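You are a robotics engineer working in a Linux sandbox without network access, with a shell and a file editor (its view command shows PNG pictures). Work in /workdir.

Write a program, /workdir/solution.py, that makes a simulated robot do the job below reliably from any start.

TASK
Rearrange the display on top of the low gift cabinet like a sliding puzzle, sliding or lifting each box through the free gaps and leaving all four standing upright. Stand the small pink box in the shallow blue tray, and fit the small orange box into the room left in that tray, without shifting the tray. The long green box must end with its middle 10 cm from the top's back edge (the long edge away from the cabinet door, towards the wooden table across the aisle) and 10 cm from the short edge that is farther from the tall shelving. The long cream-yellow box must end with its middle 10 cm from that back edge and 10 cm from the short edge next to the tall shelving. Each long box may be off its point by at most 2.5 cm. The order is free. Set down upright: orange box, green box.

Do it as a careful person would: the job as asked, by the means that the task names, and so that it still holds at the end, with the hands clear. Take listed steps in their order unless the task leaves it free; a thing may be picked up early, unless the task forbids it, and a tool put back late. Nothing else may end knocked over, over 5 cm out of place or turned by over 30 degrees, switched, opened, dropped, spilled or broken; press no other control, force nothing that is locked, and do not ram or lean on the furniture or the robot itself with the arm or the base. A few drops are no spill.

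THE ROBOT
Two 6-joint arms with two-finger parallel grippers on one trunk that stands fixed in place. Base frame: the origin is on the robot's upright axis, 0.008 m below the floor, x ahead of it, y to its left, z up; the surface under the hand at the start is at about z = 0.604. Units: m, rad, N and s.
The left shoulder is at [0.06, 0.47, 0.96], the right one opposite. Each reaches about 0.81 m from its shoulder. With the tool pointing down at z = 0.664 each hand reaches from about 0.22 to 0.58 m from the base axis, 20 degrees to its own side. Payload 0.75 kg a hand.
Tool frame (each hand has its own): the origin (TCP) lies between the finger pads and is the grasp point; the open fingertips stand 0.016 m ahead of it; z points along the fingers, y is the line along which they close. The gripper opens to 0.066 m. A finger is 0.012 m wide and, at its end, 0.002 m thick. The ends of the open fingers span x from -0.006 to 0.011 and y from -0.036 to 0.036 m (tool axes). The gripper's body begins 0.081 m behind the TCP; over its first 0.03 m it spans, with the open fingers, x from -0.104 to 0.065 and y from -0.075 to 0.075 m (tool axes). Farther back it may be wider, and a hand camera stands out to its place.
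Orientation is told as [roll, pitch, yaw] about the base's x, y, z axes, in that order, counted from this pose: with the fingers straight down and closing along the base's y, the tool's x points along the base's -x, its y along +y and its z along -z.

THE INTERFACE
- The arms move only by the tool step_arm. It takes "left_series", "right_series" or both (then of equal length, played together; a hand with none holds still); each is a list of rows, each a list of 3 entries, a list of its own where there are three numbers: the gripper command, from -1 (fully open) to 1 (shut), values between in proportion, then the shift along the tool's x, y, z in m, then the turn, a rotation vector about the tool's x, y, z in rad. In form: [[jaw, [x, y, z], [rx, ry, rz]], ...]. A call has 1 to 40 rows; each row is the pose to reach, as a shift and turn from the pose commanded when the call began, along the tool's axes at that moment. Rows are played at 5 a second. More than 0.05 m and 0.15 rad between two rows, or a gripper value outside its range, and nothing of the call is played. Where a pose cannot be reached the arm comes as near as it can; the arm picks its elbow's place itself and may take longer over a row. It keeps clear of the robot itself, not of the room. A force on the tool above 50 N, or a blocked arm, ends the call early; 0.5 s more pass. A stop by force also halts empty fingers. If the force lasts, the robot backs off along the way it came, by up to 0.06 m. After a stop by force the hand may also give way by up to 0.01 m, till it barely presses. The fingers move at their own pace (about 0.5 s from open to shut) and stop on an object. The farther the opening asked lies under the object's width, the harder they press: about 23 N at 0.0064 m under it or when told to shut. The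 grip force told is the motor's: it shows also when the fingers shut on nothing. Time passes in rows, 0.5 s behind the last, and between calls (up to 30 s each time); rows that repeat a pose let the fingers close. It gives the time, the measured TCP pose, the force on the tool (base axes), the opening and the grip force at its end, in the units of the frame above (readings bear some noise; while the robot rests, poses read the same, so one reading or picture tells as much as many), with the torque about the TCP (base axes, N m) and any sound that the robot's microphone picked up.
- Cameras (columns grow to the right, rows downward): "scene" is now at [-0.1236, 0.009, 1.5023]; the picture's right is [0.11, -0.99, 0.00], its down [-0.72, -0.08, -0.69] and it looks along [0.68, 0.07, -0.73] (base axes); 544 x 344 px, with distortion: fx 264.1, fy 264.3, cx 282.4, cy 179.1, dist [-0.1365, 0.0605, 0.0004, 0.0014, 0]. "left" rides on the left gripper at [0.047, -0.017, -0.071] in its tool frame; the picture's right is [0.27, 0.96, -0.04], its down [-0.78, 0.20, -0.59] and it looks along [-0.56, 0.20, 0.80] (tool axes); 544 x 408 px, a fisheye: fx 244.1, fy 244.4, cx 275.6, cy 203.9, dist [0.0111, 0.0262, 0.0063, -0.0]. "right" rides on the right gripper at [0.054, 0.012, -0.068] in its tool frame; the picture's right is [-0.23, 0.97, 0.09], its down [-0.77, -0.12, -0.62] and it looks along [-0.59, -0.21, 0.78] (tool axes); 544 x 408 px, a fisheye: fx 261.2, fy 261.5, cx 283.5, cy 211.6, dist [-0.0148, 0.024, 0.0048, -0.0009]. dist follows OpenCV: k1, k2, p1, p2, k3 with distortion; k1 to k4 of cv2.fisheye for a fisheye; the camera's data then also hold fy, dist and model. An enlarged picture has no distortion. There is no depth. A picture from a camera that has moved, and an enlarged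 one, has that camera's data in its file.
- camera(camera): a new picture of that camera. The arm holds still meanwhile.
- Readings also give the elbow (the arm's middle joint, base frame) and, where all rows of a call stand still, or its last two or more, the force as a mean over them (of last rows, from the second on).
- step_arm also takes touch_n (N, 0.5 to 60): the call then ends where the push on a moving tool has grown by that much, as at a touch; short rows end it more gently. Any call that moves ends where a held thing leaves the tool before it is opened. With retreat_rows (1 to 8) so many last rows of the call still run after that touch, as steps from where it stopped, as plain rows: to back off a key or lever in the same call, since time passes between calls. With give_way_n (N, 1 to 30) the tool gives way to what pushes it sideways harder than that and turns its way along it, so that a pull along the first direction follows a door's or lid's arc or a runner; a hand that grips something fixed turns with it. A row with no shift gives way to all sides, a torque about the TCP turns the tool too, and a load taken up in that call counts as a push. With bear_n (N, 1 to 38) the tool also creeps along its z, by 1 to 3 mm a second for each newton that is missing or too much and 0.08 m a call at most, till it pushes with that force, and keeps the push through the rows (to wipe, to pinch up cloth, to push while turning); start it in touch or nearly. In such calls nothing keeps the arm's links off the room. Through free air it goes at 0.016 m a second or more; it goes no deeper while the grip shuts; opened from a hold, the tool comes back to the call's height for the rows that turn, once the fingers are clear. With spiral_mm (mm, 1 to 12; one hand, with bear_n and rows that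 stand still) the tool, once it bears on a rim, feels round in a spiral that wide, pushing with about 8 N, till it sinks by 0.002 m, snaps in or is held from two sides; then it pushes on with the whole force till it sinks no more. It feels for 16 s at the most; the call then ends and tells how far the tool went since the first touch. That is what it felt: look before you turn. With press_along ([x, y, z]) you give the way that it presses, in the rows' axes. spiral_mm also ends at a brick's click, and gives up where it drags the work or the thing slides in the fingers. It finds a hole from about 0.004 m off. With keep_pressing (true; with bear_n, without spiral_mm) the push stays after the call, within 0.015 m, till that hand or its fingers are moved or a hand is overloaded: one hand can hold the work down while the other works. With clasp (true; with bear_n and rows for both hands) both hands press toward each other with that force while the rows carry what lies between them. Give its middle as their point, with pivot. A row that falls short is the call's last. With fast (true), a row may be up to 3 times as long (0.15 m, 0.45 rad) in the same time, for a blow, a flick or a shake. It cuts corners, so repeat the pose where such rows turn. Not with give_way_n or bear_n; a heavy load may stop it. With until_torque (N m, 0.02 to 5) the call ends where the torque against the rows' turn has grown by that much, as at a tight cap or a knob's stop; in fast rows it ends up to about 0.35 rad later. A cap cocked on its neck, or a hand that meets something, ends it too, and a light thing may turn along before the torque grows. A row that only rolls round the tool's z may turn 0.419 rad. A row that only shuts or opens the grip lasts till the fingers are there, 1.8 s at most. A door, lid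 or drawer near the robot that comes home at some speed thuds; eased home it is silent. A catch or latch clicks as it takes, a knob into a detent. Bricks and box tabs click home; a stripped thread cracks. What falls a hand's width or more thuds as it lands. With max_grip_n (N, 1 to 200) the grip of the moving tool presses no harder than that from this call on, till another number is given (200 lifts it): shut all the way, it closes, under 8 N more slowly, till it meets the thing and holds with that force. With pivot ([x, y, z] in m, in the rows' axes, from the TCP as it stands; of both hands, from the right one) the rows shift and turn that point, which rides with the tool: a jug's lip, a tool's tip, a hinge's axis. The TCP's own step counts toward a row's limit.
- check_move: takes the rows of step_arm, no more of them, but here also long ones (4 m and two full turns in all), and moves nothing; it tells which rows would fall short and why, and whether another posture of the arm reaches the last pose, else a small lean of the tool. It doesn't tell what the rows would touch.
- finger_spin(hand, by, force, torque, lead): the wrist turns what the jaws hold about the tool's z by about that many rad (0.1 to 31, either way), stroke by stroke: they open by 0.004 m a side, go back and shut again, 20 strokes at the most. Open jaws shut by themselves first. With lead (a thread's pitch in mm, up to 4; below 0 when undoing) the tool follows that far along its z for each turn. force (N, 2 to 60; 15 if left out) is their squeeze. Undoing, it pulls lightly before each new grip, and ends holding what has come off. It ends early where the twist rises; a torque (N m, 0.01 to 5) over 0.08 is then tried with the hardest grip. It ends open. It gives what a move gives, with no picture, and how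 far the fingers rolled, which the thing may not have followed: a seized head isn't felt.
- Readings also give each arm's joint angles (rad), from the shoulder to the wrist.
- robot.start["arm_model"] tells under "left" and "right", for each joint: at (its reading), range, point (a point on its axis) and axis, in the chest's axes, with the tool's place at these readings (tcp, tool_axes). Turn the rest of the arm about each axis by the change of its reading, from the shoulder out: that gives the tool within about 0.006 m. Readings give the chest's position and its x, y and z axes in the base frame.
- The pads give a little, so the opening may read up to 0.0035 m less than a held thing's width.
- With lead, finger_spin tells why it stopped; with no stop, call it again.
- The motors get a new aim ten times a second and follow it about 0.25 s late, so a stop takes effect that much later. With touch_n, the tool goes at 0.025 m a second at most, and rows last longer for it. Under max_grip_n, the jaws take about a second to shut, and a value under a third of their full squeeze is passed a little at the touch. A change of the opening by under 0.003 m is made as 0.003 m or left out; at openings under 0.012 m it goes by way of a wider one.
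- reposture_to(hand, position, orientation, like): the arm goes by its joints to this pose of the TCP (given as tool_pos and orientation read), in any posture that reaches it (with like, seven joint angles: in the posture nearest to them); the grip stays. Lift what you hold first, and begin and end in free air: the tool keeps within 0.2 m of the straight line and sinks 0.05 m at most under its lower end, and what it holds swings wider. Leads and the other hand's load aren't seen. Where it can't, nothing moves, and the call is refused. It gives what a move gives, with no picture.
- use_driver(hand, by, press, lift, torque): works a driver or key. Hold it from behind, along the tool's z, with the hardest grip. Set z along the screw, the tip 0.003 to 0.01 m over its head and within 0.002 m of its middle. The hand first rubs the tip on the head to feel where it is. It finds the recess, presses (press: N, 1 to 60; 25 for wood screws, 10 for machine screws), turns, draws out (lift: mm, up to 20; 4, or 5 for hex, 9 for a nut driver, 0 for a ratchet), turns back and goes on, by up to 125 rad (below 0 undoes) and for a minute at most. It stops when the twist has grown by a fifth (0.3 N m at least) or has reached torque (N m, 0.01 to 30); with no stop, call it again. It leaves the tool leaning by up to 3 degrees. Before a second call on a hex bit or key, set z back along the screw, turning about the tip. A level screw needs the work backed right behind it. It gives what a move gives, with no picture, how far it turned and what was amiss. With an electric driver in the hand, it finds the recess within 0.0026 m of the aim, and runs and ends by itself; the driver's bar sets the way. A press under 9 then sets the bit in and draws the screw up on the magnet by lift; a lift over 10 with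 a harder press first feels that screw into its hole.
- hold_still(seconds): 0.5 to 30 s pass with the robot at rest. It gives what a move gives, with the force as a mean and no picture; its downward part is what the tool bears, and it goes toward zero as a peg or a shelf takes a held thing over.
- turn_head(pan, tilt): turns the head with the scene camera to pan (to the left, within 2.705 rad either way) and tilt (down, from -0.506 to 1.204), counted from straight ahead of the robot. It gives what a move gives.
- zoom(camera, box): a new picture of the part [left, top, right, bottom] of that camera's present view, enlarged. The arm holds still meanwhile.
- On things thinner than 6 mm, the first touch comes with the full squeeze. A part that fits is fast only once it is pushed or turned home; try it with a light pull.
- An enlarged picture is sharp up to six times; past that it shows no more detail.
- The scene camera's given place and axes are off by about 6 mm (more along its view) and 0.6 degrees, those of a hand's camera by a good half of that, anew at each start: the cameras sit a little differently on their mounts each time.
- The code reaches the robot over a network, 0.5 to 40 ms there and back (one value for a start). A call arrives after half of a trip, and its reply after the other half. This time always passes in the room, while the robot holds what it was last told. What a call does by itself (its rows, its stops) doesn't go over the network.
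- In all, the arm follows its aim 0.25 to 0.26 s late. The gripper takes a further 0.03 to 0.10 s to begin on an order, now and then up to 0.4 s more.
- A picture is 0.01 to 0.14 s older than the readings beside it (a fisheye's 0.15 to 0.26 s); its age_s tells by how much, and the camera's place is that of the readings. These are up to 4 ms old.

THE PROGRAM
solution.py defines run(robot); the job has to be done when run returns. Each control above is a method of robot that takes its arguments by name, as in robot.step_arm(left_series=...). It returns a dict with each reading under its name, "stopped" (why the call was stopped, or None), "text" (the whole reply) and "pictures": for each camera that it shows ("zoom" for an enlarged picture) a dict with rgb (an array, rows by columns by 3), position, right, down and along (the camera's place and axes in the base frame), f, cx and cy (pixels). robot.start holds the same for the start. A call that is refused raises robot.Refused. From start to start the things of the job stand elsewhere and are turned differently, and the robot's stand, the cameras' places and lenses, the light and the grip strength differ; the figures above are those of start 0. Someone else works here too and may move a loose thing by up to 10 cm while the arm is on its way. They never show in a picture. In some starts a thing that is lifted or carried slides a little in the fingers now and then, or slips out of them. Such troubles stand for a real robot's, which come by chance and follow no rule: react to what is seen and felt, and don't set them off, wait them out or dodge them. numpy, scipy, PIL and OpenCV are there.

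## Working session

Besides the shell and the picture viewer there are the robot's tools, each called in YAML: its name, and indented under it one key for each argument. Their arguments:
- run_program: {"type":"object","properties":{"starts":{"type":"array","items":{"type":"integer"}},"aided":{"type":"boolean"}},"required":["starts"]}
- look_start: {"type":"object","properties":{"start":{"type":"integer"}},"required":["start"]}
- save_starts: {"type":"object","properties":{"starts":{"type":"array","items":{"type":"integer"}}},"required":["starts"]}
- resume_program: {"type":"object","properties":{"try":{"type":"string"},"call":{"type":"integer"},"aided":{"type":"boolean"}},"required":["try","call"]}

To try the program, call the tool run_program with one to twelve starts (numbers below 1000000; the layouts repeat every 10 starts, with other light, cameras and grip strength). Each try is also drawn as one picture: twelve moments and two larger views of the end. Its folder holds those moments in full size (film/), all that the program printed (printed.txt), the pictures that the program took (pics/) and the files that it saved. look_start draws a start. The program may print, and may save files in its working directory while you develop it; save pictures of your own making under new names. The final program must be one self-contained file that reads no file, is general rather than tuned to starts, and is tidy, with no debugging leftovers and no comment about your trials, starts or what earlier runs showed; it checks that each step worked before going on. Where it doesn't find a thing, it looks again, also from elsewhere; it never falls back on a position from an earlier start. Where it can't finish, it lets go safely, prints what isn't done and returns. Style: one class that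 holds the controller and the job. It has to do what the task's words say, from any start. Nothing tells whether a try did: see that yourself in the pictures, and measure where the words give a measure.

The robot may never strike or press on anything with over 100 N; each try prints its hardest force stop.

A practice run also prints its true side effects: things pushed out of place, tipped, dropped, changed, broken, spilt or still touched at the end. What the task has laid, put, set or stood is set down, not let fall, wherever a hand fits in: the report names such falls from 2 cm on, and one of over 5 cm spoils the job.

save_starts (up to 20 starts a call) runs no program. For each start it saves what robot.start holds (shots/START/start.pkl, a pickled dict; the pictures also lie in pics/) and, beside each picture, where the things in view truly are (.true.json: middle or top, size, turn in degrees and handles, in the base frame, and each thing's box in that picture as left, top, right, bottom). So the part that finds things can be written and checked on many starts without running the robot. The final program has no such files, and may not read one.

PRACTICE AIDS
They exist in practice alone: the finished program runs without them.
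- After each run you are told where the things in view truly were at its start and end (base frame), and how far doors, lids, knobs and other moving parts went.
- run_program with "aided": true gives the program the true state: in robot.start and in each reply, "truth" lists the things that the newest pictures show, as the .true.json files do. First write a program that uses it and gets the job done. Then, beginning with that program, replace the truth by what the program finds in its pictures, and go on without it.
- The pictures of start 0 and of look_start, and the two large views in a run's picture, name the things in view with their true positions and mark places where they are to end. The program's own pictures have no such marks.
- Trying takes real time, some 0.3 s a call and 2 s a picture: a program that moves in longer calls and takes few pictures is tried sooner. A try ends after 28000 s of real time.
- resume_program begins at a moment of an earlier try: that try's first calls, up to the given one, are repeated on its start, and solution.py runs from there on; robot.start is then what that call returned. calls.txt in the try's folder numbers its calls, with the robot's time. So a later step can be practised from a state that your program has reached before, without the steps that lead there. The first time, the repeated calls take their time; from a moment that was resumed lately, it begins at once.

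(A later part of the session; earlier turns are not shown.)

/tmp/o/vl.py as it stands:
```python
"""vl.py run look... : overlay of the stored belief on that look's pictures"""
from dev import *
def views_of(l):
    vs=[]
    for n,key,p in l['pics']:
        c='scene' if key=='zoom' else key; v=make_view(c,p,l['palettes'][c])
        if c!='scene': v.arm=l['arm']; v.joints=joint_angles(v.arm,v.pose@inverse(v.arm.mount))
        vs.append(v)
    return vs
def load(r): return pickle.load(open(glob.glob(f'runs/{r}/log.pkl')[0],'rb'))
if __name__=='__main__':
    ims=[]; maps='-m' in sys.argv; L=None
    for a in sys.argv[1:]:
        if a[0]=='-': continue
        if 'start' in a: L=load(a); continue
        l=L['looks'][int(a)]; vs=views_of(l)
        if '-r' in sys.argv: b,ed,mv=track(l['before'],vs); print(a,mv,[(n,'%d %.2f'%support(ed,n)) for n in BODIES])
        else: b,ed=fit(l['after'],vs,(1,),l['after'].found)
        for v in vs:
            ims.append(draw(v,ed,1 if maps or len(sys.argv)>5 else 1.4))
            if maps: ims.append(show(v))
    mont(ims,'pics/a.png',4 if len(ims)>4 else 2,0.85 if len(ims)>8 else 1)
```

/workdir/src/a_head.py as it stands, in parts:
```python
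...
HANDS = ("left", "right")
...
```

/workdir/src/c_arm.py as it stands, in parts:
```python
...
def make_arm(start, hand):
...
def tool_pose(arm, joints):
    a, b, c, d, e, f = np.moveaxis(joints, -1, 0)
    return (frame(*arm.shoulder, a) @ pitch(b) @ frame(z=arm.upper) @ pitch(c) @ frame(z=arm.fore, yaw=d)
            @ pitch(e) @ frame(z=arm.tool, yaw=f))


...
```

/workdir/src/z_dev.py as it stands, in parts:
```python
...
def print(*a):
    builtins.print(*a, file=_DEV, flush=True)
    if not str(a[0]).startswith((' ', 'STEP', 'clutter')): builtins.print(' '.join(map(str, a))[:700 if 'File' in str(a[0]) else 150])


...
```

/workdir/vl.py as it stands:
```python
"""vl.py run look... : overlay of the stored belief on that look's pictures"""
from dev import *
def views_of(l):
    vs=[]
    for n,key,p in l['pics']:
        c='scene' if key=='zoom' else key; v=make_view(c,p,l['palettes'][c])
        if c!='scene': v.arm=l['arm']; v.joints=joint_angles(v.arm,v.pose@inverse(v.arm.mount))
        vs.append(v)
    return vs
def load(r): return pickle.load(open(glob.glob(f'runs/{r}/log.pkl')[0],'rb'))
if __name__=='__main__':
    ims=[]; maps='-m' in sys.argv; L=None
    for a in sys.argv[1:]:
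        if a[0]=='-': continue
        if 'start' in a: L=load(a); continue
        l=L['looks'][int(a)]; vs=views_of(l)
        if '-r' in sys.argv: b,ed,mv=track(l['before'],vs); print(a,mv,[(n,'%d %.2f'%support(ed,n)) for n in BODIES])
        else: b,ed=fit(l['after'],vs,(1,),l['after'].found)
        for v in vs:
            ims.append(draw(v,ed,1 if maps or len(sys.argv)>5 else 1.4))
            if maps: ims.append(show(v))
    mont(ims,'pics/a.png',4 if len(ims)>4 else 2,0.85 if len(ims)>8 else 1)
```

run_program:
  starts: [12,14,15,16,20,21,22,24,25,27,28,29]
  aided: true

```text
start 12: the program ran to its end; ended at 337 s after 158 calls; force stops 1, the hardest at 52 N; side effects: butter biscuits on the floor; butter biscuits was dropped, not set down; butter biscuits box was let fall 57 cm into its place; picture: runs/015_start12/film.png
truly, at the start (base frame, m): jelly mix box middle [0.295, 0.174, 0.643], turned -86.0 degrees; coin dish middle [0.5, 0.107, 0.597], turned 76.0 degrees; pudding mix box middle [0.302, 0.08, 0.643], turned -89.0 degrees; butter biscuits box middle [0.382, 0.018, 0.648], turned -83.0 degrees; gift cabinet top top [0.427, 0.129, 0.59], turned -86.0 degrees; matcha wafers box middle [0.374, 0.314, 0.648], turned -92.0 degrees
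truly, at the end (base frame, m): jelly mix box middle [0.491, 0.065, 0.647], turned 166.0 degrees; coin dish middle [0.5, 0.106, 0.597], turned 76.0 degrees; pudding mix box middle [0.511, 0.147, 0.647], turned -13.0 degrees; butter biscuits box middle [0.58, -0.328, 0.05], turned 72.0 degrees; gift cabinet top top [0.427, 0.129, 0.59], turned -86.0 degrees; matcha wafers box middle [0.467, 0.321, 0.648], turned -86.0 degrees
truly, parts that move: gift cabinet door turns from 0 (shut) to 105 (open) degrees: 0 at the start, 0 to 0 on the way, 0 at the end
Trouble: step_arm stopped: stopped in row 5 (right hand): the force on the tool passed its limit at 52 N (the readings are from after the stop); the c
Not done: the cream box doesn't stand in its place.
END real 1033 looks 33

start 14: the program ran to its end; ended at 185 s after 132 calls; force stops 0; side effects: none; picture: runs/015_start14/film.png
truly, at the start (base frame, m): jelly mix box middle [0.614, 0.416, 0.695], turned 118.0 degrees; coin dish middle [0.497, 0.449, 0.645], turned 78.0 degrees; pudding mix box middle [0.638, 0.537, 0.695], turned -16.0 degrees; butter biscuits box middle [0.543, 0.649, 0.7], turned 82.0 degrees; gift cabinet top top [0.514, 0.454, 0.638], turned 86.0 degrees; matcha wafers box middle [0.545, 0.242, 0.7], turned 78.0 degrees
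truly, at the end (base frame, m): jelly mix box middle [0.487, 0.405, 0.699], turned 168.0 degrees; coin dish middle [0.497, 0.449, 0.645], turned 78.0 degrees; pudding mix box middle [0.507, 0.493, 0.699], turned -13.0 degrees; butter biscuits box middle [0.465, 0.668, 0.7], turned 86.0 degrees; matcha wafers box middle [0.435, 0.251, 0.7], turned 86.0 degrees
truly, parts that move: gift cabinet door turns from 0 (shut) to 105 (open) degrees: 0 at the start, 0 to 0 on the way, 0 at the end
END real 562 looks 30

start 15: the program ran to its end; ended at 205 s after 131 calls; force stops 0; side effects: none; picture: runs/015_start15/film.png
truly, at the start (base frame, m): jelly mix box middle [0.304, 0.114, 0.647], turned 105.0 degrees; coin dish middle [0.508, 0.089, 0.602], turned -165.0 degrees; pudding mix box middle [0.325, -0.068, 0.647], turned -124.0 degrees; butter biscuits box middle [0.42, -0.149, 0.652], turned -85.0 degrees; gift cabinet top top [0.422, 0.067, 0.595], turned -86.0 degrees; matcha wafers box middle [0.355, 0.203, 0.652], turned -72.0 degrees
truly, at the end (base frame, m): jelly mix box middle [0.467, 0.076, 0.651], turned 105.0 degrees; coin dish middle [0.509, 0.089, 0.602], turned -165.0 degrees; pudding mix box middle [0.536, 0.097, 0.651], turned -75.0 degrees; butter biscuits box middle [0.487, -0.11, 0.652], turned -86.0 degrees; gift cabinet top top [0.422, 0.067, 0.595], turned -86.0 degrees; matcha wafers box middle [0.459, 0.254, 0.652], turned -85.0 degrees
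truly, parts that move: gift cabinet door turns from 0 (shut) to 105 (open) degrees: 0 at the start, 0 to 0 on the way, 0 at the end
END real 599 looks 30

start 16: the program ran to its end; ended at 425 s after 271 calls; force stops 5, the hardest at 50 N; side effects: butter biscuits tipped; butter biscuits on the floor; picture: runs/015_start16/film.png
truly, at the start (base frame, m): jelly mix box middle [0.538, -0.484, 0.713], turned -29.0 degrees; coin dish middle [0.43, -0.337, 0.661], turned -123.0 degrees; pudding mix box middle [0.632, -0.369, 0.713], turned 29.0 degrees; butter biscuits box middle [0.645, -0.245, 0.718], turned 54.0 degrees; gift cabinet top top [0.478, -0.356, 0.654], turned 51.0 degrees; matcha wafers box middle [0.418, -0.567, 0.718], turned 68.0 degrees
truly, at the end (base frame, m): jelly mix box middle [0.379, -0.397, 0.717], turned -37.0 degrees; coin dish middle [0.416, -0.352, 0.661], turned -127.0 degrees; pudding mix box middle [0.433, -0.34, 0.717], turned 24.0 degrees; butter biscuits box middle [0.312, 0.279, 0.02], turned 49.0 degrees; gift cabinet top top [0.478, -0.356, 0.654], turned 51.0 degrees; matcha wafers box middle [0.286, -0.483, 0.718], turned 51.0 degrees
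truly, parts that move: gift cabinet door turns from 0 (shut) to 105 (open) degrees: 0 at the start, 0 to 0 on the way, 0 at the end
Trouble: step_arm stopped: stopped in row 4 (right hand): the force on the tool passed its limit at 50 N (the readings are from after the stop); the c
Trouble: step_arm stopped: stopped in row 5 (right hand): the force on the tool passed its limit at 50 N (the readings are from after the stop); the c
Trouble: step_arm stopped: stopped in row 5 (right hand): the force on the tool passed its limit at 50 N (the readings are from after the stop); the c
Trouble: step_arm stopped: stopped in row 6 (right hand): the force on the tool passed its limit at 50 N (the readings are from after the stop); the c
Trouble: step_arm stopped: stopped in row 5 (right hand): the arm was blocked; the commanded pose is now the measured one
Trouble: step_arm stopped: stopped in row 2 (right hand): the force on the tool passed its limit at 50 N (the readings are from after the stop); the c
Trouble: the right hand doesn't get to its aim
Trouble: the right hand doesn't get to its aim
Trouble: something isn't where it was
Trouble: something isn't where it was
Trouble: the right hand doesn't get to its aim
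Trouble: the right hand doesn't get to its aim
Not found: the cream box.
END real 1320 looks 57

start 20: the program ran to its end; ended at 182 s after 134 calls; force stops 0; side effects: none; picture: runs/015_start20/film.png
truly, at the start (base frame, m): jelly mix box middle [0.332, 0.121, 0.657], turned -93.0 degrees; coin dish middle [0.464, 0.086, 0.611], turned -179.0 degrees; pudding mix box middle [0.334, 0.014, 0.657], turned -83.0 degrees; butter biscuits box middle [0.348, -0.137, 0.662], turned -72.0 degrees; gift cabinet top top [0.43, 0.094, 0.604], turned -89.0 degrees; matcha wafers box middle [0.31, 0.278, 0.662], turned -89.0 degrees
truly, at the end (base frame, m): jelly mix box middle [0.423, 0.085, 0.661], turned -89.0 degrees; coin dish middle [0.464, 0.086, 0.611], turned -179.0 degrees; pudding mix box middle [0.502, 0.086, 0.661], turned -89.0 degrees; butter biscuits box middle [0.488, -0.093, 0.662], turned -89.0 degrees; gift cabinet top top [0.43, 0.094, 0.604], turned -89.0 degrees; matcha wafers box middle [0.481, 0.283, 0.662], turned -89.0 degrees
truly, parts that move: gift cabinet door turns from 0 (shut) to 105 (open) degrees: 0 at the start, 0 to 0 on the way, 0 at the end
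END real 525 looks 30

start 21: the program ran to its end; ended at 239 s after 143 calls; force stops 0; side effects: none; picture: runs/015_start21/film.png
truly, at the start (base frame, m): jelly mix box middle [0.328, 0.144, 0.629], turned -21.0 degrees; coin dish middle [0.51, 0.101, 0.584], turned 94.0 degrees; pudding mix box middle [0.326, 0.048, 0.629], turned -11.0 degrees; butter biscuits box middle [0.378, -0.093, 0.634], turned -84.0 degrees; gift cabinet top top [0.433, 0.094, 0.578], turned -92.0 degrees; matcha wafers box middle [0.381, 0.278, 0.634], turned -103.0 degrees
truly, at the end (base frame, m): jelly mix box middle [0.509, 0.142, 0.633], turned 4.0 degrees; coin dish middle [0.511, 0.101, 0.584], turned 94.0 degrees; pudding mix box middle [0.513, 0.071, 0.633], turned 4.0 degrees; butter biscuits box middle [0.478, -0.089, 0.634], turned -91.0 degrees; gift cabinet top top [0.433, 0.094, 0.578], turned -92.0 degrees; matcha wafers box middle [0.488, 0.273, 0.634], turned -92.0 degrees
truly, parts that move: gift cabinet door turns from 0 (shut) to 105 (open) degrees: 0 at the start, 0 to 0 on the way, 0 at the end
END real 681 looks 33

start 22: the program ran to its end; ended at 382 s after 305 calls; force stops 0; side effects: pudding box tipped; pudding box on the floor; pudding box broken; butter biscuits is still touched; picture: runs/015_start22/film.png
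truly, at the start (base frame, m): jelly mix box middle [0.295, 0.174, 0.643], turned -86.0 degrees; coin dish middle [0.5, 0.107, 0.597], turned 76.0 degrees; pudding mix box middle [0.302, 0.08, 0.643], turned -89.0 degrees; butter biscuits box middle [0.382, 0.018, 0.648], turned -83.0 degrees; gift cabinet top top [0.427, 0.129, 0.59], turned -86.0 degrees; matcha wafers box middle [0.374, 0.314, 0.648], turned -92.0 degrees
truly, at the end (base frame, m): jelly mix box middle [0.511, 0.147, 0.647], turned -14.0 degrees; coin dish middle [0.5, 0.107, 0.597], turned 76.0 degrees; pudding mix box middle [0.218, 0.12, 0.07], turned -86.0 degrees; butter biscuits box middle [0.238, -0.058, 0.732], turned -104.0 degrees; gift cabinet top top [0.427, 0.129, 0.59], turned -86.0 degrees; matcha wafers box middle [0.469, 0.321, 0.648], turned -86.0 degrees
truly, parts that move: gift cabinet door turns from 0 (shut) to 105 (open) degrees: 0 at the start, 0 to 0 on the way, 0 at the end
The hand may not be clear: the right hand doesn't get to its aim
Not found: the orange box.
Not done: the orange box doesn't stand in its place.
Not done: the cream box doesn't stand in its place.
END real 1485 looks 88

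start 24: the program ran to its end; ended at 186 s after 141 calls; force stops 0; side effects: none; picture: runs/015_start24/film.png
truly, at the start (base frame, m): jelly mix box middle [0.614, 0.416, 0.695], turned 118.0 degrees; coin dish middle [0.497, 0.449, 0.645], turned 78.0 degrees; pudding mix box middle [0.638, 0.537, 0.695], turned -16.0 degrees; butter biscuits box middle [0.543, 0.649, 0.7], turned 82.0 degrees; gift cabinet top top [0.514, 0.454, 0.638], turned 86.0 degrees; matcha wafers box middle [0.545, 0.242, 0.7], turned 78.0 degrees
truly, at the end (base frame, m): jelly mix box middle [0.488, 0.405, 0.699], turned 168.0 degrees; coin dish middle [0.497, 0.449, 0.645], turned 78.0 degrees; pudding mix box middle [0.506, 0.493, 0.699], turned -12.0 degrees; butter biscuits box middle [0.464, 0.667, 0.7], turned 86.0 degrees; matcha wafers box middle [0.435, 0.25, 0.7], turned 86.0 degrees
truly, parts that move: gift cabinet door turns from 0 (shut) to 105 (open) degrees: 0 at the start, 0 to 0 on the way, 0 at the end
END real 539 looks 30

start 25: the program ran to its end; ended at 187 s after 134 calls; force stops 0; side effects: none; picture: runs/015_start25/film.png
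truly, at the start (base frame, m): jelly mix box middle [0.304, 0.114, 0.647], turned 105.0 degrees; coin dish middle [0.508, 0.089, 0.602], turned -165.0 degrees; pudding mix box middle [0.325, -0.068, 0.647], turned -124.0 degrees; butter biscuits box middle [0.42, -0.149, 0.652], turned -85.0 degrees; gift cabinet top top [0.422, 0.067, 0.595], turned -86.0 degrees; matcha wafers box middle [0.355, 0.203, 0.652], turned -72.0 degrees
truly, at the end (base frame, m): jelly mix box middle [0.465, 0.078, 0.651], turned 105.0 degrees; coin dish middle [0.508, 0.089, 0.602], turned -165.0 degrees; pudding mix box middle [0.536, 0.097, 0.651], turned -75.0 degrees; butter biscuits box middle [0.488, -0.111, 0.652], turned -86.0 degrees; gift cabinet top top [0.422, 0.067, 0.595], turned -86.0 degrees; matcha wafers box middle [0.461, 0.254, 0.652], turned -86.0 degrees
truly, parts that move: gift cabinet door turns from 0 (shut) to 105 (open) degrees: 0 at the start, 0 to 0 on the way, 0 at the end
END real 558 looks 31

start 27: the program ran to its end; ended at 219 s after 137 calls; force stops 0; side effects: none; picture: runs/015_start27/film.png
truly, at the start (base frame, m): jelly mix box middle [0.375, 0.211, 0.654], turned -102.0 degrees; coin dish middle [0.57, 0.153, 0.607], turned -79.0 degrees; pudding mix box middle [0.373, 0.108, 0.654], turned -74.0 degrees; butter biscuits box middle [0.472, -0.047, 0.659], turned -86.0 degrees; gift cabinet top top [0.471, 0.12, 0.6], turned -87.0 degrees; matcha wafers box middle [0.446, 0.35, 0.659], turned -87.0 degrees
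truly, at the end (base frame, m): jelly mix box middle [0.564, 0.199, 0.657], turned -170.0 degrees; coin dish middle [0.571, 0.153, 0.607], turned -79.0 degrees; pudding mix box middle [0.56, 0.122, 0.657], turned -80.0 degrees; butter biscuits box middle [0.536, -0.068, 0.659], turned -117.0 degrees; gift cabinet top top [0.471, 0.12, 0.6], turned -87.0 degrees; matcha wafers box middle [0.518, 0.314, 0.659], turned -132.0 degrees
truly, parts that move: gift cabinet door turns from 0 (shut) to 105 (open) degrees: 0 at the start, 0 to 0 on the way, 0 at the end
END real 637 looks 30

start 28: the program ran to its end; ended at 219 s after 153 calls; force stops 0; side effects: none; picture: runs/015_start28/film.png
truly, at the start (base frame, m): jelly mix box middle [0.327, -0.035, 0.638], turned -82.0 degrees; coin dish middle [0.498, -0.095, 0.593], turned 173.0 degrees; pudding mix box middle [0.333, -0.127, 0.638], turned -94.0 degrees; butter biscuits box middle [0.41, -0.288, 0.643], turned -95.0 degrees; gift cabinet top top [0.464, -0.088, 0.586], turned -89.0 degrees; matcha wafers box middle [0.44, 0.122, 0.643], turned -88.0 degrees
truly, at the end (base frame, m): jelly mix box middle [0.529, -0.098, 0.642], turned -97.0 degrees; coin dish middle [0.498, -0.095, 0.593], turned 173.0 degrees; pudding mix box middle [0.459, -0.089, 0.642], turned -97.0 degrees; butter biscuits box middle [0.519, -0.269, 0.643], turned -88.0 degrees; gift cabinet top top [0.464, -0.088, 0.586], turned -89.0 degrees; matcha wafers box middle [0.512, 0.096, 0.643], turned -89.0 degrees
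truly, parts that move: gift cabinet door turns from 0 (shut) to 105 (open) degrees: 0 at the start, 0 to 0 on the way, 0 at the end
Trouble: step_arm stopped: stopped in row 5 (left hand): the held thing left the tool; the commanded pose is now the measured one
END real 633 looks 34

start 29: the program ran to its end; ended at 208 s after 131 calls; force stops 0; side effects: none; picture: runs/015_start29/film.png
truly, at the start (base frame, m): jelly mix box middle [0.328, 0.136, 0.623], turned -168.0 degrees; coin dish middle [0.471, 0.126, 0.578], turned 4.0 degrees; pudding mix box middle [0.327, 0.066, 0.623], turned 177.0 degrees; butter biscuits box middle [0.444, -0.059, 0.628], turned -84.0 degrees; gift cabinet top top [0.427, 0.095, 0.572], turned -85.0 degrees; matcha wafers box middle [0.289, 0.291, 0.628], turned -83.0 degrees
truly, at the end (base frame, m): jelly mix box middle [0.509, 0.127, 0.627], turned -86.0 degrees; coin dish middle [0.474, 0.123, 0.578], turned 4.0 degrees; pudding mix box middle [0.432, 0.121, 0.627], turned 93.0 degrees; butter biscuits box middle [0.493, -0.077, 0.628], turned -100.0 degrees; gift cabinet top top [0.427, 0.095, 0.572], turned -85.0 degrees; matcha wafers box middle [0.46, 0.278, 0.628], turned -85.0 degrees
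truly, parts that move: gift cabinet door turns from 0 (shut) to 105 (open) degrees: 0 at the start, 0 to 0 on the way, 0 at the end
END real 595 looks 30
```

```bash
cd /workdir && cat > lg.sh <<'E'
#!/bin/sh
# lg.sh run pattern before after
f=$(ls runs/$1/dev.txt runs/$1/*/dev.txt 2>/dev/null | head -1)
sed -e 's/slack \[[^]]*\]//' -e 's/cpu[0-9.]* //' -e 's/ dq \[[^]]*\]//' -e 's/  */ /g' $f | grep -m1 -B$3 -A$4 -e "$2" | cut -c1-${5:-230}
E
chmod +x lg.sh; ./lg.sh 015_start12 Trouble 12 14; echo; ./lg.sh 015_start16 Trouble 8 22
```

```text
STEP cream right held lean 18 grasp [ 2.1 0.3 104.4] goal [493.7 -51.9 591.7] 19 vias 2 cost 0.83
 drive #100 r 57 err [-75.3 -76.1 -26.4] F [1.1, 0.6, 3.7]
 look20 #102 t164 cab 97/92 tra 91/47 pin 84/51 ora 98/67 gre 90/73 cre 82/135 hand 90/152 HELD [0.9 0.1] depth 11.0 lean 17.0 side 0.6 twist 0.4 gap 0.5 
STEP cream right held lean 17 grasp [ 0.9 0.1 105. ] goal [494. -51.8 592. ] 34 vias 2 cost 0.76
 drive #104 r 52 err [-137.9 -93.8 -22.8] F [-9.8, -7.5, 4.0]
 look21 #106 t176 cab 96/87 tra 90/43 pin 82/45 ora 100/34 gre 90/73 cre 86/122 hand 93/106 HELD [3.6 0.9] depth 8.7 lean 1.7 side 0.9 twist 0.4 gap 1.3 ERR cream [ 2.4 -0.2 -1.4] tilt 16
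STEP cream DETOUR right held lean 2 grasp [ 3.6 0.9 107.4] goal [ 351.6 -104.2 591.9] 90 vias 0 cost 3.10
 drive #107 r 9 err [ 5. -197.4 -39.7] F [6.3, 3.1, -3.6]
 look22 #109 t181 cab 97/92 tra 90/41 pin 82/45 ora 100/34 gre 90/73 cre 73/69 hand 76/77 HELD [3. 0.9] depth 8.7 lean 1.5 side 1.0 twist 0.3 gap 1.3 ERR cream [ 1.4 2.2 -1.8] tilt 3
 drive #110 r 1 err [189.4 -51. -26.9] F [-17.2, -3.5, 4.7]
 TEXT 111 stops so far: 1, the hardest at 52 N
 TEXT 111 stopped in row 5 (right hand): the force on the tool passed its limit at 52 N (the readings are from after the stop); the commanded pose is now the measured one
Trouble: step_arm stopped: stopped in row 5 (right hand): the force on the tool passed its limit at 52 N (the readings are from after the stop); the commanded pose is now the measured one
 TEXT 112 stops so far: 1, the hardest at 52 N
 drive #112 r 5 DOWN err [ 4.3 1. 15.7] F [24.1, 3.4, -14.7]
 TEXT 113 stops so far: 1, the hardest at 52 N
 look23 #115 t189 cab 94/104 tra 95/41 pin 82/45 ora 100/34 gre 90/73 cre 90/82 hand 88/102 HELD [2.7 0.6] depth 8.4 lean 0.6 side 1.0 twist 0.2 gap 0.9 ERR cream [-3.2 -6. -1.8] tilt 1
 TEXT 116 stops so far: 1, the hardest at 52 N
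 drive #116 r 4 err [-2. -0.5 -0.9] F [-20.7, -5.6, 4.6]
 TEXT 117 stops so far: 1, the hardest at 52 N
 drive #117 r 1 err [-0.7 -0.8 -0.8] F [1.2, -0.7, -10.6]
 TEXT 118 stops so far: 1, the hardest at 52 N
 drive #118 r 1 DOWN err [ 0.2 -0.3 -2.4] F [-14.2, -4.0, 2.5]
 TEXT 119 stops so far: 1, the hardest at 52 N
 drive #119 r 1 DOWN err [0. 0.6 0.7] F [5.1, 1.8, -4.7]
 TEXT 120 stops so far: 1, the hardest at 52 N
 drive #120 r 1 DOWN err [-1.6 0.1 -0.6] F [-19.4, -4.4, 4.9]

 drive #80 r 6 err [-2.3 -1.9 -1.1] F [-20.6, -6.8, 3.6]
 drive #81 r 1 err [ 0.4 -1.5 -1.4] F [-27.6, -7.6, 1.6]
 look16 #83 t111 cab 99/160 tra 88/70 pin 94/109 ora 60/63 gre 78/60 cre 81/169 hand 83/308 
 drive #84 r 5 err [-1.3 0.5 0.2] F [1.5, 0.3, 5.7]
 look17 #86 t114 cab 99/127 tra 84/53 pin 93/77 ora 86/52 gre 78/55 cre 81/151 hand 86/200 
 jaws #87 0.0 -> 52.5, 5.6 N
 TEXT 88 stops so far: 1, the hardest at 50 N
 TEXT 88 stopped in row 4 (right hand): the force on the tool passed its limit at 50 N (the readings are from after the stop); the commanded pose is now the measured one
Trouble: step_arm stopped: stopped in row 4 (right hand): the force on the tool passed its limit at 50 N (the readings are from after the stop); the commanded pose is now the measured one
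 TEXT 89 stops so far: 2, the hardest at 50 N
 TEXT 89 stopped in row 5 (right hand): the force on the tool passed its limit at 50 N (the readings are from after the stop); the commanded pose is now the measured one
Trouble: step_arm stopped: stopped in row 5 (right hand): the force on the tool passed its limit at 50 N (the readings are from after the stop); the commanded pose is now the measured one
 TEXT 90 stops so far: 3, the hardest at 50 N
 TEXT 90 stopped in row 5 (right hand): the force on the tool passed its limit at 50 N (the readings are from after the stop); the commanded pose is now the measured one
Trouble: step_arm stopped: stopped in row 5 (right hand): the force on the tool passed its limit at 50 N (the readings are from after the stop); the commanded pose is now the measured one
 TEXT 91 stops so far: 4, the hardest at 50 N
 TEXT 91 stopped in row 6 (right hand): the force on the tool passed its limit at 50 N (the readings are from after the stop); the commanded pose is now the measured one
Trouble: step_arm stopped: stopped in row 6 (right hand): the force on the tool passed its limit at 50 N (the readings are from after the stop); the commanded pose is now the measured one
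 TEXT 92 stops so far: 5, the hardest at 50 N
 TEXT 92 stopped in row 5 (right hand): the arm was blocked; the commanded pose is now the measured one
Trouble: step_arm stopped: stopped in row 5 (right hand): the arm was blocked; the commanded pose is now the measured one
 TEXT 93 stops so far: 5, the hardest at 50 N
 drive #93 r 2 DOWN err [ -2.4 -1.7 -14.2] F [30.2, 8.6, -26.6]
 TEXT 94 stops so far: 5, the hardest at 50 N
 look18 #96 t127 cab 97/124 tra 84/50 pin 91/82 ora 78/65 gre 75/66 cre 76/150 hand 78/217 HELD [-0. -0.1] depth 17.9 lean 17.9 side -0.6 twist 0.2 gap -0.4 ERR cream [-1.3 1.5 0. ] tilt 7
STEP cream right held lean 18 grasp [ -0. -0.1 110.8] goal [ 556.9 -135.5 650.3] 52 vias 0 cost 0.14
 TEXT 97 stops so far: 6, the hardest at 50 N
 TEXT 97 stopped in row 2 (right hand): the force on the tool passed its limit at 50 N (the readings are from after the stop); the commanded pose is now the measured one
Trouble: step_arm stopped: stopped in row 2 (right hand): the force on the tool passed its limit at 50 N (the readings are from after the stop); the commanded pose is now the measured one
 TEXT 98 stops so far: 6, the hardest at 50 N
 drive #98 r 2 DOWN err [ 6.6 0.3 14.5] F [-0.8, 0.1, -13.4]
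```

View /workdir/runs/015_start12/film.png

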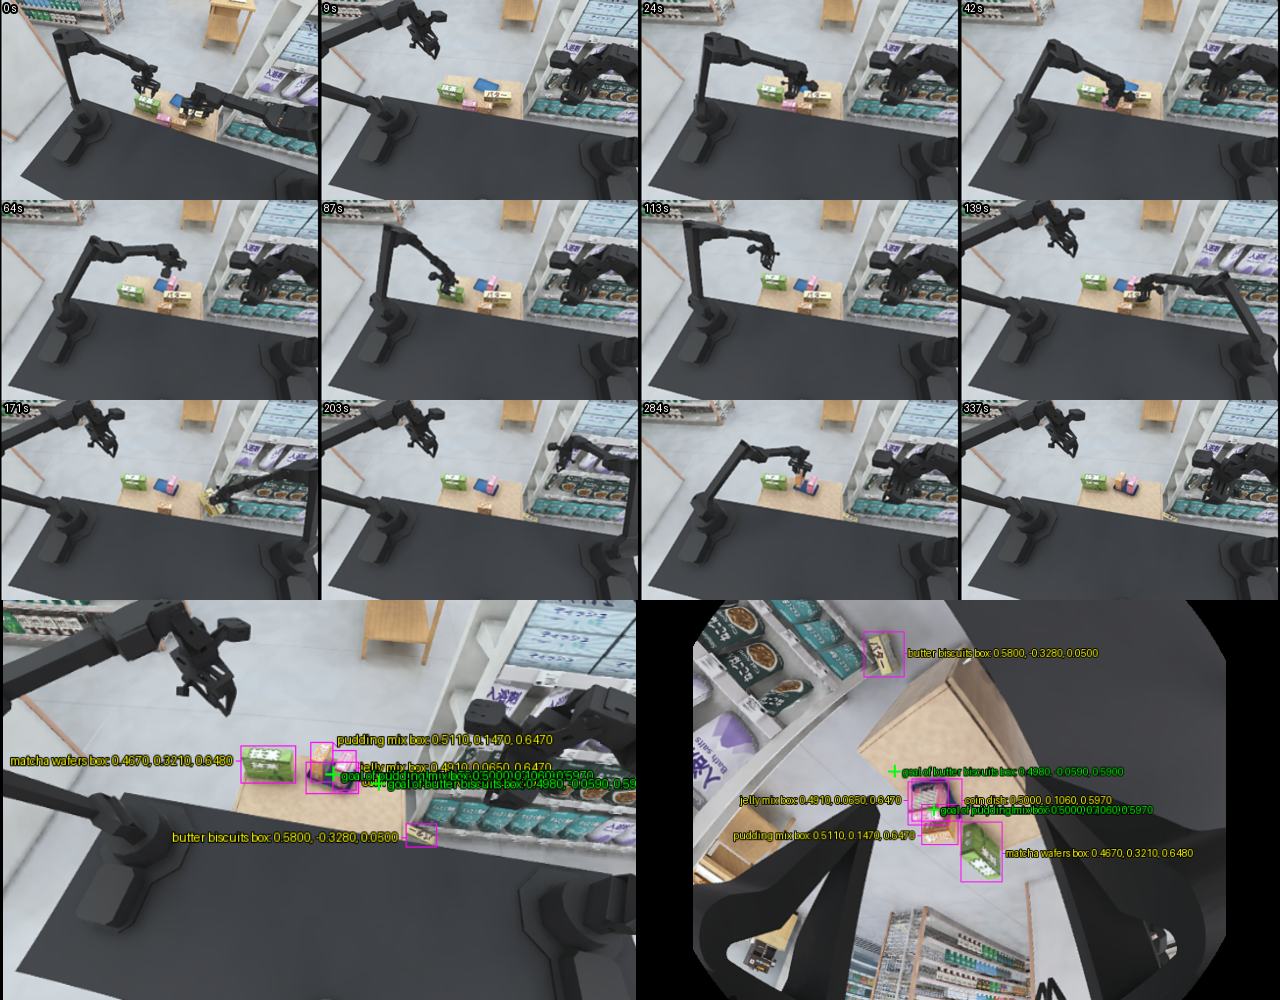

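```bash
cd /workdir && export OMP_NUM_THREADS=1 && ./lg.sh 015_start12 "drive #100" 6 0; python3 - <<'E'
from vl import *
np.set_printoptions(precision=3)
L=load('015_start12')
for d in L['drives']:
    if d['n']==100:
        P=d['path']; T=tool_pose(L['looks'][20]['arm'],P)
        print(d['q0']); 
        for i in list(range(0,len(P),3))+[len(P)-1]: print(i,P[i],T[i,:3,3])
        print('got',d['q'],'cmd',d['cmd']); print(L['looks'][20]['arm'].limits)
print(L['looks'][20]['reading']['right_joint angles'])
E
sed -n '98,101p' runs/015_start12/calls.txt | cut -c1-300
```

```text
 drive #92 r 3 err [1.2 0.8 6.5] F [15.2, 16.2, -13.7]
 look18 #94 t146 cab 95/74 tra 100/78 pin 81/116 ora 96/64 gre 90/73 cre 77/118 hand 86/256 HELD [1.1 0.2] depth 18.0 lean 20.0 side 0.5 twist 0.3 gap 0.5 
STEP cream right held lean 20 grasp [ 1.1 0.2 98.1] goal [493.6 -51.8 591.9] 34 vias 2 cost 0.99
 drive #96 r 45 err [-97.3 -20.9 -26. ] F [-11.7, -9.9, 3.2]
 look19 #98 t153 cab 97/89 tra 90/41 pin 82/45 ora 98/80 gre 90/73 cre 81/139 hand 91/153 HELD [2.1 0.3] depth 11.7 lean 18.3 side 0.7 twist 0.1 gap 0.5 
STEP cream right held lean 18 grasp [ 2.1 0.3 104.4] goal [493.7 -51.9 591.7] 19 vias 2 cost 0.83
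 drive #100 r 57 err [-75.3 -76.1 -26.4] F [1.1, 0.6, 3.7]
[0.783 1.038 1.395 0.412 0.457 2.428]
0 [0.781 1.016 1.402 0.408 0.471 2.432] [ 0.399 -0.083  0.708]
3 [0.766 0.957 1.409 0.418 0.533 2.381] [ 0.402 -0.084  0.734]
6 [0.7   0.995 1.326 0.497 0.651 2.038] [ 0.42  -0.091  0.736]
9 [0.645 1.046 1.215 0.514 0.793 1.765] [ 0.438 -0.099  0.737]
12 [0.607 1.099 1.101 0.501 0.923 1.57 ] [ 0.452 -0.105  0.738]
15 [0.611 1.072 1.159 0.505 0.832 1.744] [ 0.455 -0.106  0.738]
18 [0.621 1.044 1.218 0.487 0.73  1.979] [ 0.459 -0.108  0.737]
21 [0.637 1.024 1.262 0.433 0.64  2.251] [ 0.462 -0.11   0.735]
24 [0.658 1.012 1.289 0.332 0.573 2.573] [ 0.466 -0.112  0.734]
27 [0.681 1.008 1.297 0.186 0.537 2.94 ] [ 0.469 -0.115  0.733]
30 [ 0.706  1.014  1.285  0.022  0.543 -2.958] [ 0.472 -0.116  0.731]
33 [ 0.729  1.029  1.252 -0.12   0.588 -2.596] [ 0.474 -0.118  0.73 ]
36 [ 0.749  1.054  1.198 -0.216  0.667 -2.282] [ 0.477 -0.119  0.73 ]
39 [ 0.764  1.088  1.125 -0.268  0.769 -2.017] [ 0.479 -0.119  0.729]
42 [ 0.773  1.132  1.032 -0.286  0.887 -1.789] [ 0.482 -0.119  0.729]
45 [ 0.776  1.175  0.94  -0.283  0.993 -1.619] [ 0.484 -0.119  0.728]
48 [ 0.784  1.176  0.938 -0.272  0.934 -1.809] [ 0.488 -0.105  0.729]
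51 [ 0.787  1.183  0.924 -0.234  0.871 -2.059] [ 0.492 -0.088  0.729]
54 [ 0.784  1.198  0.892 -0.168  0.825 -2.337] [ 0.496 -0.07   0.73 ]
56 [ 0.782  1.21   0.868 -0.124  0.812 -2.486] [ 0.498 -0.061  0.73 ]
got [0.725 0.97  1.52  0.124 0.361 3.06 ] cmd [ 0.777  1.205  0.841 -0.124  0.812 -2.486]
(array([-3.024, -1.589,  0.62 , -2.   ,  0.2  , -3.024]), array([3.032, 1.396, 2.889, 3.032, 2.177, 3.032]))
[0.724, 0.773, 0.0, 1.717, 0.127, 0.36, 3.056]
98 152.9 s camera
99 162.2 s step_arm
100 163.5 s step_arm
101 163.5 s zoom
```

```bash
cd /workdir && ./lg.sh 015_start22 "err \[ *-\?[0-9][0-9]" 14 12
```

```text
 drive #75 r 34 err [-1. -2.6 -1.1] F [-12.4, -14.1, 2.8]
 look15 #77 t124 cab 97/139 tra 90/60 pin 87/102 ora 70/74 gre 90/80 cre 76/152 hand 83/295 
STEP cream right free lean 20 grasp [ 0. 0. 98.1] goal [494.8 -53.1 591. ] 19 vias 2 cost 1.27
 jaws #78 62.2 -> 62.9, 0.1 N
 drive #79 r 6 err [-1.2 -3.6 -4.9] F [-0.7, -1.2, 4.8]
 drive #80 r 1 err [0.8 3.1 5.5] F [5.8, 6.8, -7.2]
 drive #81 r 1 err [-1.4 0.3 -1.2] F [3.6, 5.0, 5.0]
 look16 #83 t132 cab 89/117 tra 93/82 pin 89/82 ora 81/83 gre 88/72 cre 77/174 hand 85/324 
 drive #84 r 5 err [ 1.5 -0.4 -0.9] F [-9.3, -10.6, 8.6]
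 look17 #86 t134 cab 97/92 tra 92/82 pin 93/72 ora 85/84 gre 88/72 cre 78/163 hand 90/283 
 jaws #87 0.0 -> 47.3, 6.2 N
 drive #88 r 3 err [ 1.7 -0.6 3.3] F [13.9, 19.0, -13.9]
 look18 #90 t140 cab 96/81 tra 91/82 pin 87/83 ora 96/66 gre 87/72 cre 85/161 hand 90/254 HELD [-0.8 -0.7] depth 19.5 lean 20.1 side 0.3 twist 0.3 gap 0.1 
STEP cream right held lean 20 grasp [-0.8 -0.7 96.5] goal [495. -52.3 590.8] 19 vias 2 cost 0.95
 drive #92 r 43 err [-25.9 32.3 23.9] F [-16.3, -15.2, 2.8]
 look19 #94 t149 cab 97/121 tra 75/37 pin 90/70 ora 100/66 gre 87/93 cre 84/170 hand 89/247 HELD [-0.7 -0.6] depth 19.3 lean 20.2 side 0.2 twist 0.2 gap 0.1 
STEP cream right held lean 20 grasp [-0.7 -0.6 96.7] goal [494.5 -60. 590.7] 19 vias 2 cost 0.89
 drive #96 r 43 err [-22.8 32.2 18.3] F [-4.8, -6.8, 0.9]
 look20 #98 t161 cab 99/118 tra 79/44 pin 94/74 ora 98/68 gre 86/88 cre 84/168 hand 89/247 HELD [-0.4 -0.7] depth 19.2 lean 20.0 side 0.2 twist 0.2 gap 0.1 
STEP cream right held lean 20 grasp [-0.4 -0.7 96.7] goal [493.9 -53.1 590.8] 19 vias 2 cost 0.67
 drive #100 r 47 err [-112.5 98.8 57.2] F [-14.8, -17.4, 0.8]
 look21 #102 t172 cab 98/82 tra 82/52 pin 90/97 ora 96/50 gre 89/82 cre 80/172 hand 89/250 HELD [-0.8 -0.8] depth 19.5 lean 20.2 side 0.1 twist 0.2 gap 0.1 ERR cream [ 0. -0.1 0.2] tilt 3
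STEP cream right held lean 20 grasp [-0.8 -0.8 96.5] goal [494.3 -60.2 590.8] 34 vias 2 cost 1.08
 TEXT 103 heard: thud, thud
 drive #104 r 56 err [-151.9 26.3 41. ] F [-9.5, -11.6, 2.9]
 look22 #106 t183 cab 99/123 tra 87/47 pin 93/45 ora 0/67 gre 90/72 cre 82/175 hand 76/217 HELD [-0.5 -0.9] depth 15.6 lean 20.6 side 0.0 twist 0.3 gap 0.1 MOVED [] MISSING ['orange'] ERR orange [ 65.2 -32. 557.7] tilt 147 ERR cre
STEP cream DETOUR right held lean 21 grasp [ -0.5 -0.9 100.3] goal [393.5 -56.1 590.6] 45 vias 2 cost 3.12
```

```bash
cd /workdir && export OMP_NUM_THREADS=1 && cat > t13.py <<'E'
from vl import *
import re
np.set_printoptions(precision=2)
for r in sorted(sum([glob.glob('runs/%s_start*'%a) for a in sys.argv[1:]],[])):
    L=load(r[5:]); F={int(m[1]):eval(m[2]) for m in re.finditer(r'drive #(\d+) .* F (\[.*\])',open(glob.glob(r+'/printed.txt')[0]).read()+''.join(open(f).read() for f in glob.glob(r+'/dev.txt')))}
    s=r[9:]
    for h in HANDS:
        arm=make_arm(L['start'],h); rows=[]
        for d in L['drives']:
            if d['hand']!=h or not d['free']: continue
            aim,*n=tool_pose(arm,d['q']+1e-4*np.eye(4,6,-1))[:,:3,3]
            rows.append([*((np.array(n)-aim)*1e4@F[d['n']]),d['q'][2],np.linalg.norm(F[d['n']])])
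        if rows:
            a=np.array(rows); s+=' | %s sh %.1f %.1f el %.1f %.1f bend %.2f Fmax %.0f@%.2f'%(h[0],a[:,1].min(),a[:,1].max(),a[:,2].min(),a[:,2].max(),a[:,3].min(),a[:,4].max(),a[a[:,4].argmax(),3])
    print(s)
E
python3 t13.py 013 015; python3 - <<'E'
from vl import *
np.set_printoptions(precision=3)
L=load('015_start16')
for d in L['drives']:
    if 84<=d['n']<=98: print(d['n'],d['q0'],d['q'],d['cmd'])
a=L['looks'][17]['arm']; print(a.upper,a.fore,a.tool,a.shoulder)
E
cp solution.py /tmp/keep.py; cat > solution.py <<'E'
def run(robot):
    print(robot.start['text']); print([k for k in robot.start])
E
```

```text
start10 | l sh -2.0 5.1 el -4.4 6.9 bend 0.66 Fmax 26@0.75 | r sh -2.3 4.9 el -3.9 7.6 bend 0.79 Fmax 24@0.87
start11 | l sh -3.1 4.9 el -5.7 7.3 bend 0.82 Fmax 27@0.85 | r sh -0.1 5.1 el -4.4 8.3 bend 0.84 Fmax 27@0.89
start12 | l sh -2.8 4.8 el -4.1 5.4 bend 0.96 Fmax 20@0.99 | r sh -1.7 4.8 el -3.9 5.7 bend 0.92 Fmax 28@0.95
start13 | l sh -1.3 5.3 el -3.7 7.6 bend 0.83 Fmax 24@0.93 | r sh -3.0 5.2 el -6.3 8.9 bend 0.85 Fmax 32@0.92
start14 | l sh -4.3 5.0 el -6.4 7.9 bend 0.70 Fmax 31@0.78
start15 | l sh -3.8 6.4 el -5.6 7.4 bend 0.73 Fmax 31@0.96
start16 | r sh -4.1 5.6 el -4.9 7.6 bend 0.55 Fmax 32@0.55
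start17 | l sh -2.8 4.5 el -3.8 6.5 bend 0.77 Fmax 24@0.80 | r sh -2.0 5.9 el -5.4 5.7 bend 0.89 Fmax 26@0.99
start18 | l sh -3.4 5.0 el -3.1 6.7 bend 0.87 Fmax 27@0.87 | r sh -3.0 4.8 el -5.0 6.5 bend 0.90 Fmax 24@1.14
start19 | l sh -2.3 5.0 el -6.3 6.8 bend 0.95 Fmax 23@0.97 | r sh -3.6 5.2 el -3.7 6.1 bend 0.94 Fmax 26@1.07
start12 | l sh -2.9 5.9 el -4.4 6.6 bend 0.79 Fmax 23@0.82 | r sh -3.6 5.4 el -3.7 6.6 bend 0.92 Fmax 26@0.97
start14 | l sh -4.6 5.3 el -7.3 8.1 bend 0.69 Fmax 31@0.84
start15 | l sh -2.1 5.8 el -5.9 6.9 bend 0.73 Fmax 33@0.77 | r sh -3.9 5.4 el -4.4 7.5 bend 0.92 Fmax 24@0.96
start16 | r sh -5.2 6.4 el -8.7 9.0 bend 0.15 Fmax 36@0.57
start20 | l sh -3.1 4.9 el -4.3 7.6 bend 0.68 Fmax 28@0.72 | r sh -2.5 4.8 el -3.9 7.5 bend 0.83 Fmax 25@0.85
start21 | l sh -3.0 5.9 el -5.5 7.3 bend 0.88 Fmax 29@0.89 | r sh -0.3 5.4 el -5.1 8.0 bend 0.86 Fmax 26@0.90
start22 | l sh -3.1 4.1 el -4.4 6.7 bend 0.81 Fmax 23@0.88 | r sh -4.2 3.7 el -10.2 7.1 bend 0.94 Fmax 42@1.84
start24 | l sh -3.7 6.3 el -7.1 7.6 bend 0.69 Fmax 31@0.82
start25 | l sh -2.5 6.0 el -6.2 7.5 bend 0.79 Fmax 31@0.86 | r sh -3.8 4.6 el -3.8 8.1 bend 0.91 Fmax 26@0.93
start27 | l sh -3.0 5.2 el -4.6 6.5 bend 0.77 Fmax 23@0.77 | r sh -2.8 5.0 el -4.1 6.2 bend 0.92 Fmax 29@0.93
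start28 | l sh -1.9 6.7 el -4.3 7.4 bend 0.87 Fmax 24@0.93 | r sh -2.5 5.1 el -4.6 6.5 bend 0.77 Fmax 23@0.77
start29 | l sh -2.6 5.3 el -5.8 7.0 bend 0.94 Fmax 24@0.96 | r sh -0.2 3.6 el -3.9 5.4 bend 0.96 Fmax 26@1.06
84 [0.288 1.162 0.673 0.273 1.039 2.416] [0.292 1.248 0.687 0.289 0.944 2.39 ] [0.294 1.246 0.679 0.289 0.942 2.395]
93 [0.292 1.211 0.681 0.256 1.13  2.435] [0.291 1.198 0.684 0.253 1.151 2.44 ] [0.292 1.105 0.658 0.252 1.167 2.444]
98 [0.291 1.184 0.724 0.26  1.127 2.427] [0.291 1.144 0.694 0.248 1.17  2.445] [0.291 1.084 0.706 0.256 1.16  2.435]
0.30580590249372236 0.3000198826744654 0.19971211780961112 [ 0.06 -0.47  0.96]
```

resume_program:
  try: "015_start12"
  call: 95

```text
start 12: the program ran to its end; ended at 151 s after 0 calls; force stops 0; side effects: butter biscuits is still touched; picture: runs/016_start12/film.png
truly, at the start (base frame, m): jelly mix box middle [0.295, 0.174, 0.643], turned -86.0 degrees; coin dish middle [0.5, 0.107, 0.597], turned 76.0 degrees; pudding mix box middle [0.302, 0.08, 0.643], turned -89.0 degrees; butter biscuits box middle [0.382, 0.018, 0.648], turned -83.0 degrees; gift cabinet top top [0.427, 0.129, 0.59], turned -86.0 degrees; matcha wafers box middle [0.374, 0.314, 0.648], turned -92.0 degrees
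truly, at the end (base frame, m): jelly mix box middle [0.491, 0.065, 0.647], turned 166.0 degrees; coin dish middle [0.5, 0.106, 0.597], turned 76.0 degrees; pudding mix box middle [0.302, 0.08, 0.643], turned -89.0 degrees; butter biscuits box middle [0.358, -0.082, 0.677], turned -125.0 degrees; gift cabinet top top [0.427, 0.129, 0.59], turned -86.0 degrees; matcha wafers box middle [0.467, 0.321, 0.648], turned -86.0 degrees
truly, parts that move: gift cabinet door turns from 0 (shut) to 105 (open) degrees: 0 at the start, 0 to 0 on the way, 0 at the end
time: 150.9
left_tool_pos: [0.296, 0.3147, 1.0708]
left_orientation: [-0.003, -0.145, -0.571]
left_force: [10.7, -5.9, 2.9]
left_ft_torque: [-0.31, -0.33, 0.05]
left_finger_gap: 0.0593
left_grasp_force: 0.0
left_joint angles: [0.581, -0.347, 0.0, 1.897, 0.002, 1.447, 0.009]
left_elbow: [0.0211, 0.4951, 1.262]
right_tool_pos: [0.3649, -0.0886, 0.7241]
right_orientation: [-0.075, 0.337, -2.346]
right_force: [-10.0, -12.3, 2.7]
right_ft_torque: [0.31, -0.24, -0.06]
right_finger_gap: 0.0475
right_grasp_force: 6.2
right_joint angles: [0.876, 0.702, 0.0, 1.787, 0.157, 0.314, 3.067]
right_elbow: [0.2132, -0.2859, 1.1511]
right hand out of reach, approached as far as the arm can: row 18 (row 18: joint 6 at its end (1 is at the shoulder); short by 0.004 m and 0.087 rad)
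right joints allow a turn about the tool's z of: [0.0, -6.109]
chest position: [-0.0001, -0.0003, 0.96]
chest axes: [[1.0, 0.0, 0.0], [0.0, 1.0, 0.0], [0.0, 0.0, 1.0]]
head pan, tilt: [0.183, 1.009]
['stopped', 'text', 'time', 'left_tool_pos', 'left_orientation', 'left_force', 'left_ft_torque', 'left_finger_gap', 'left_grasp_force', 'left_joint angles', 'left_elbow', 'right_tool_pos', 'right_orientation', 'right_force', 'right_ft_torque', 'right_finger_gap', 'right_grasp_force', 'right_joint angles', 'right_elbow', 'right hand out of reach, approached as far as the arm can', "right joints allow a turn about the tool's z of", 'chest position', 'chest axes', 'head pan, tilt', 'pictures', 'arm_model']
```

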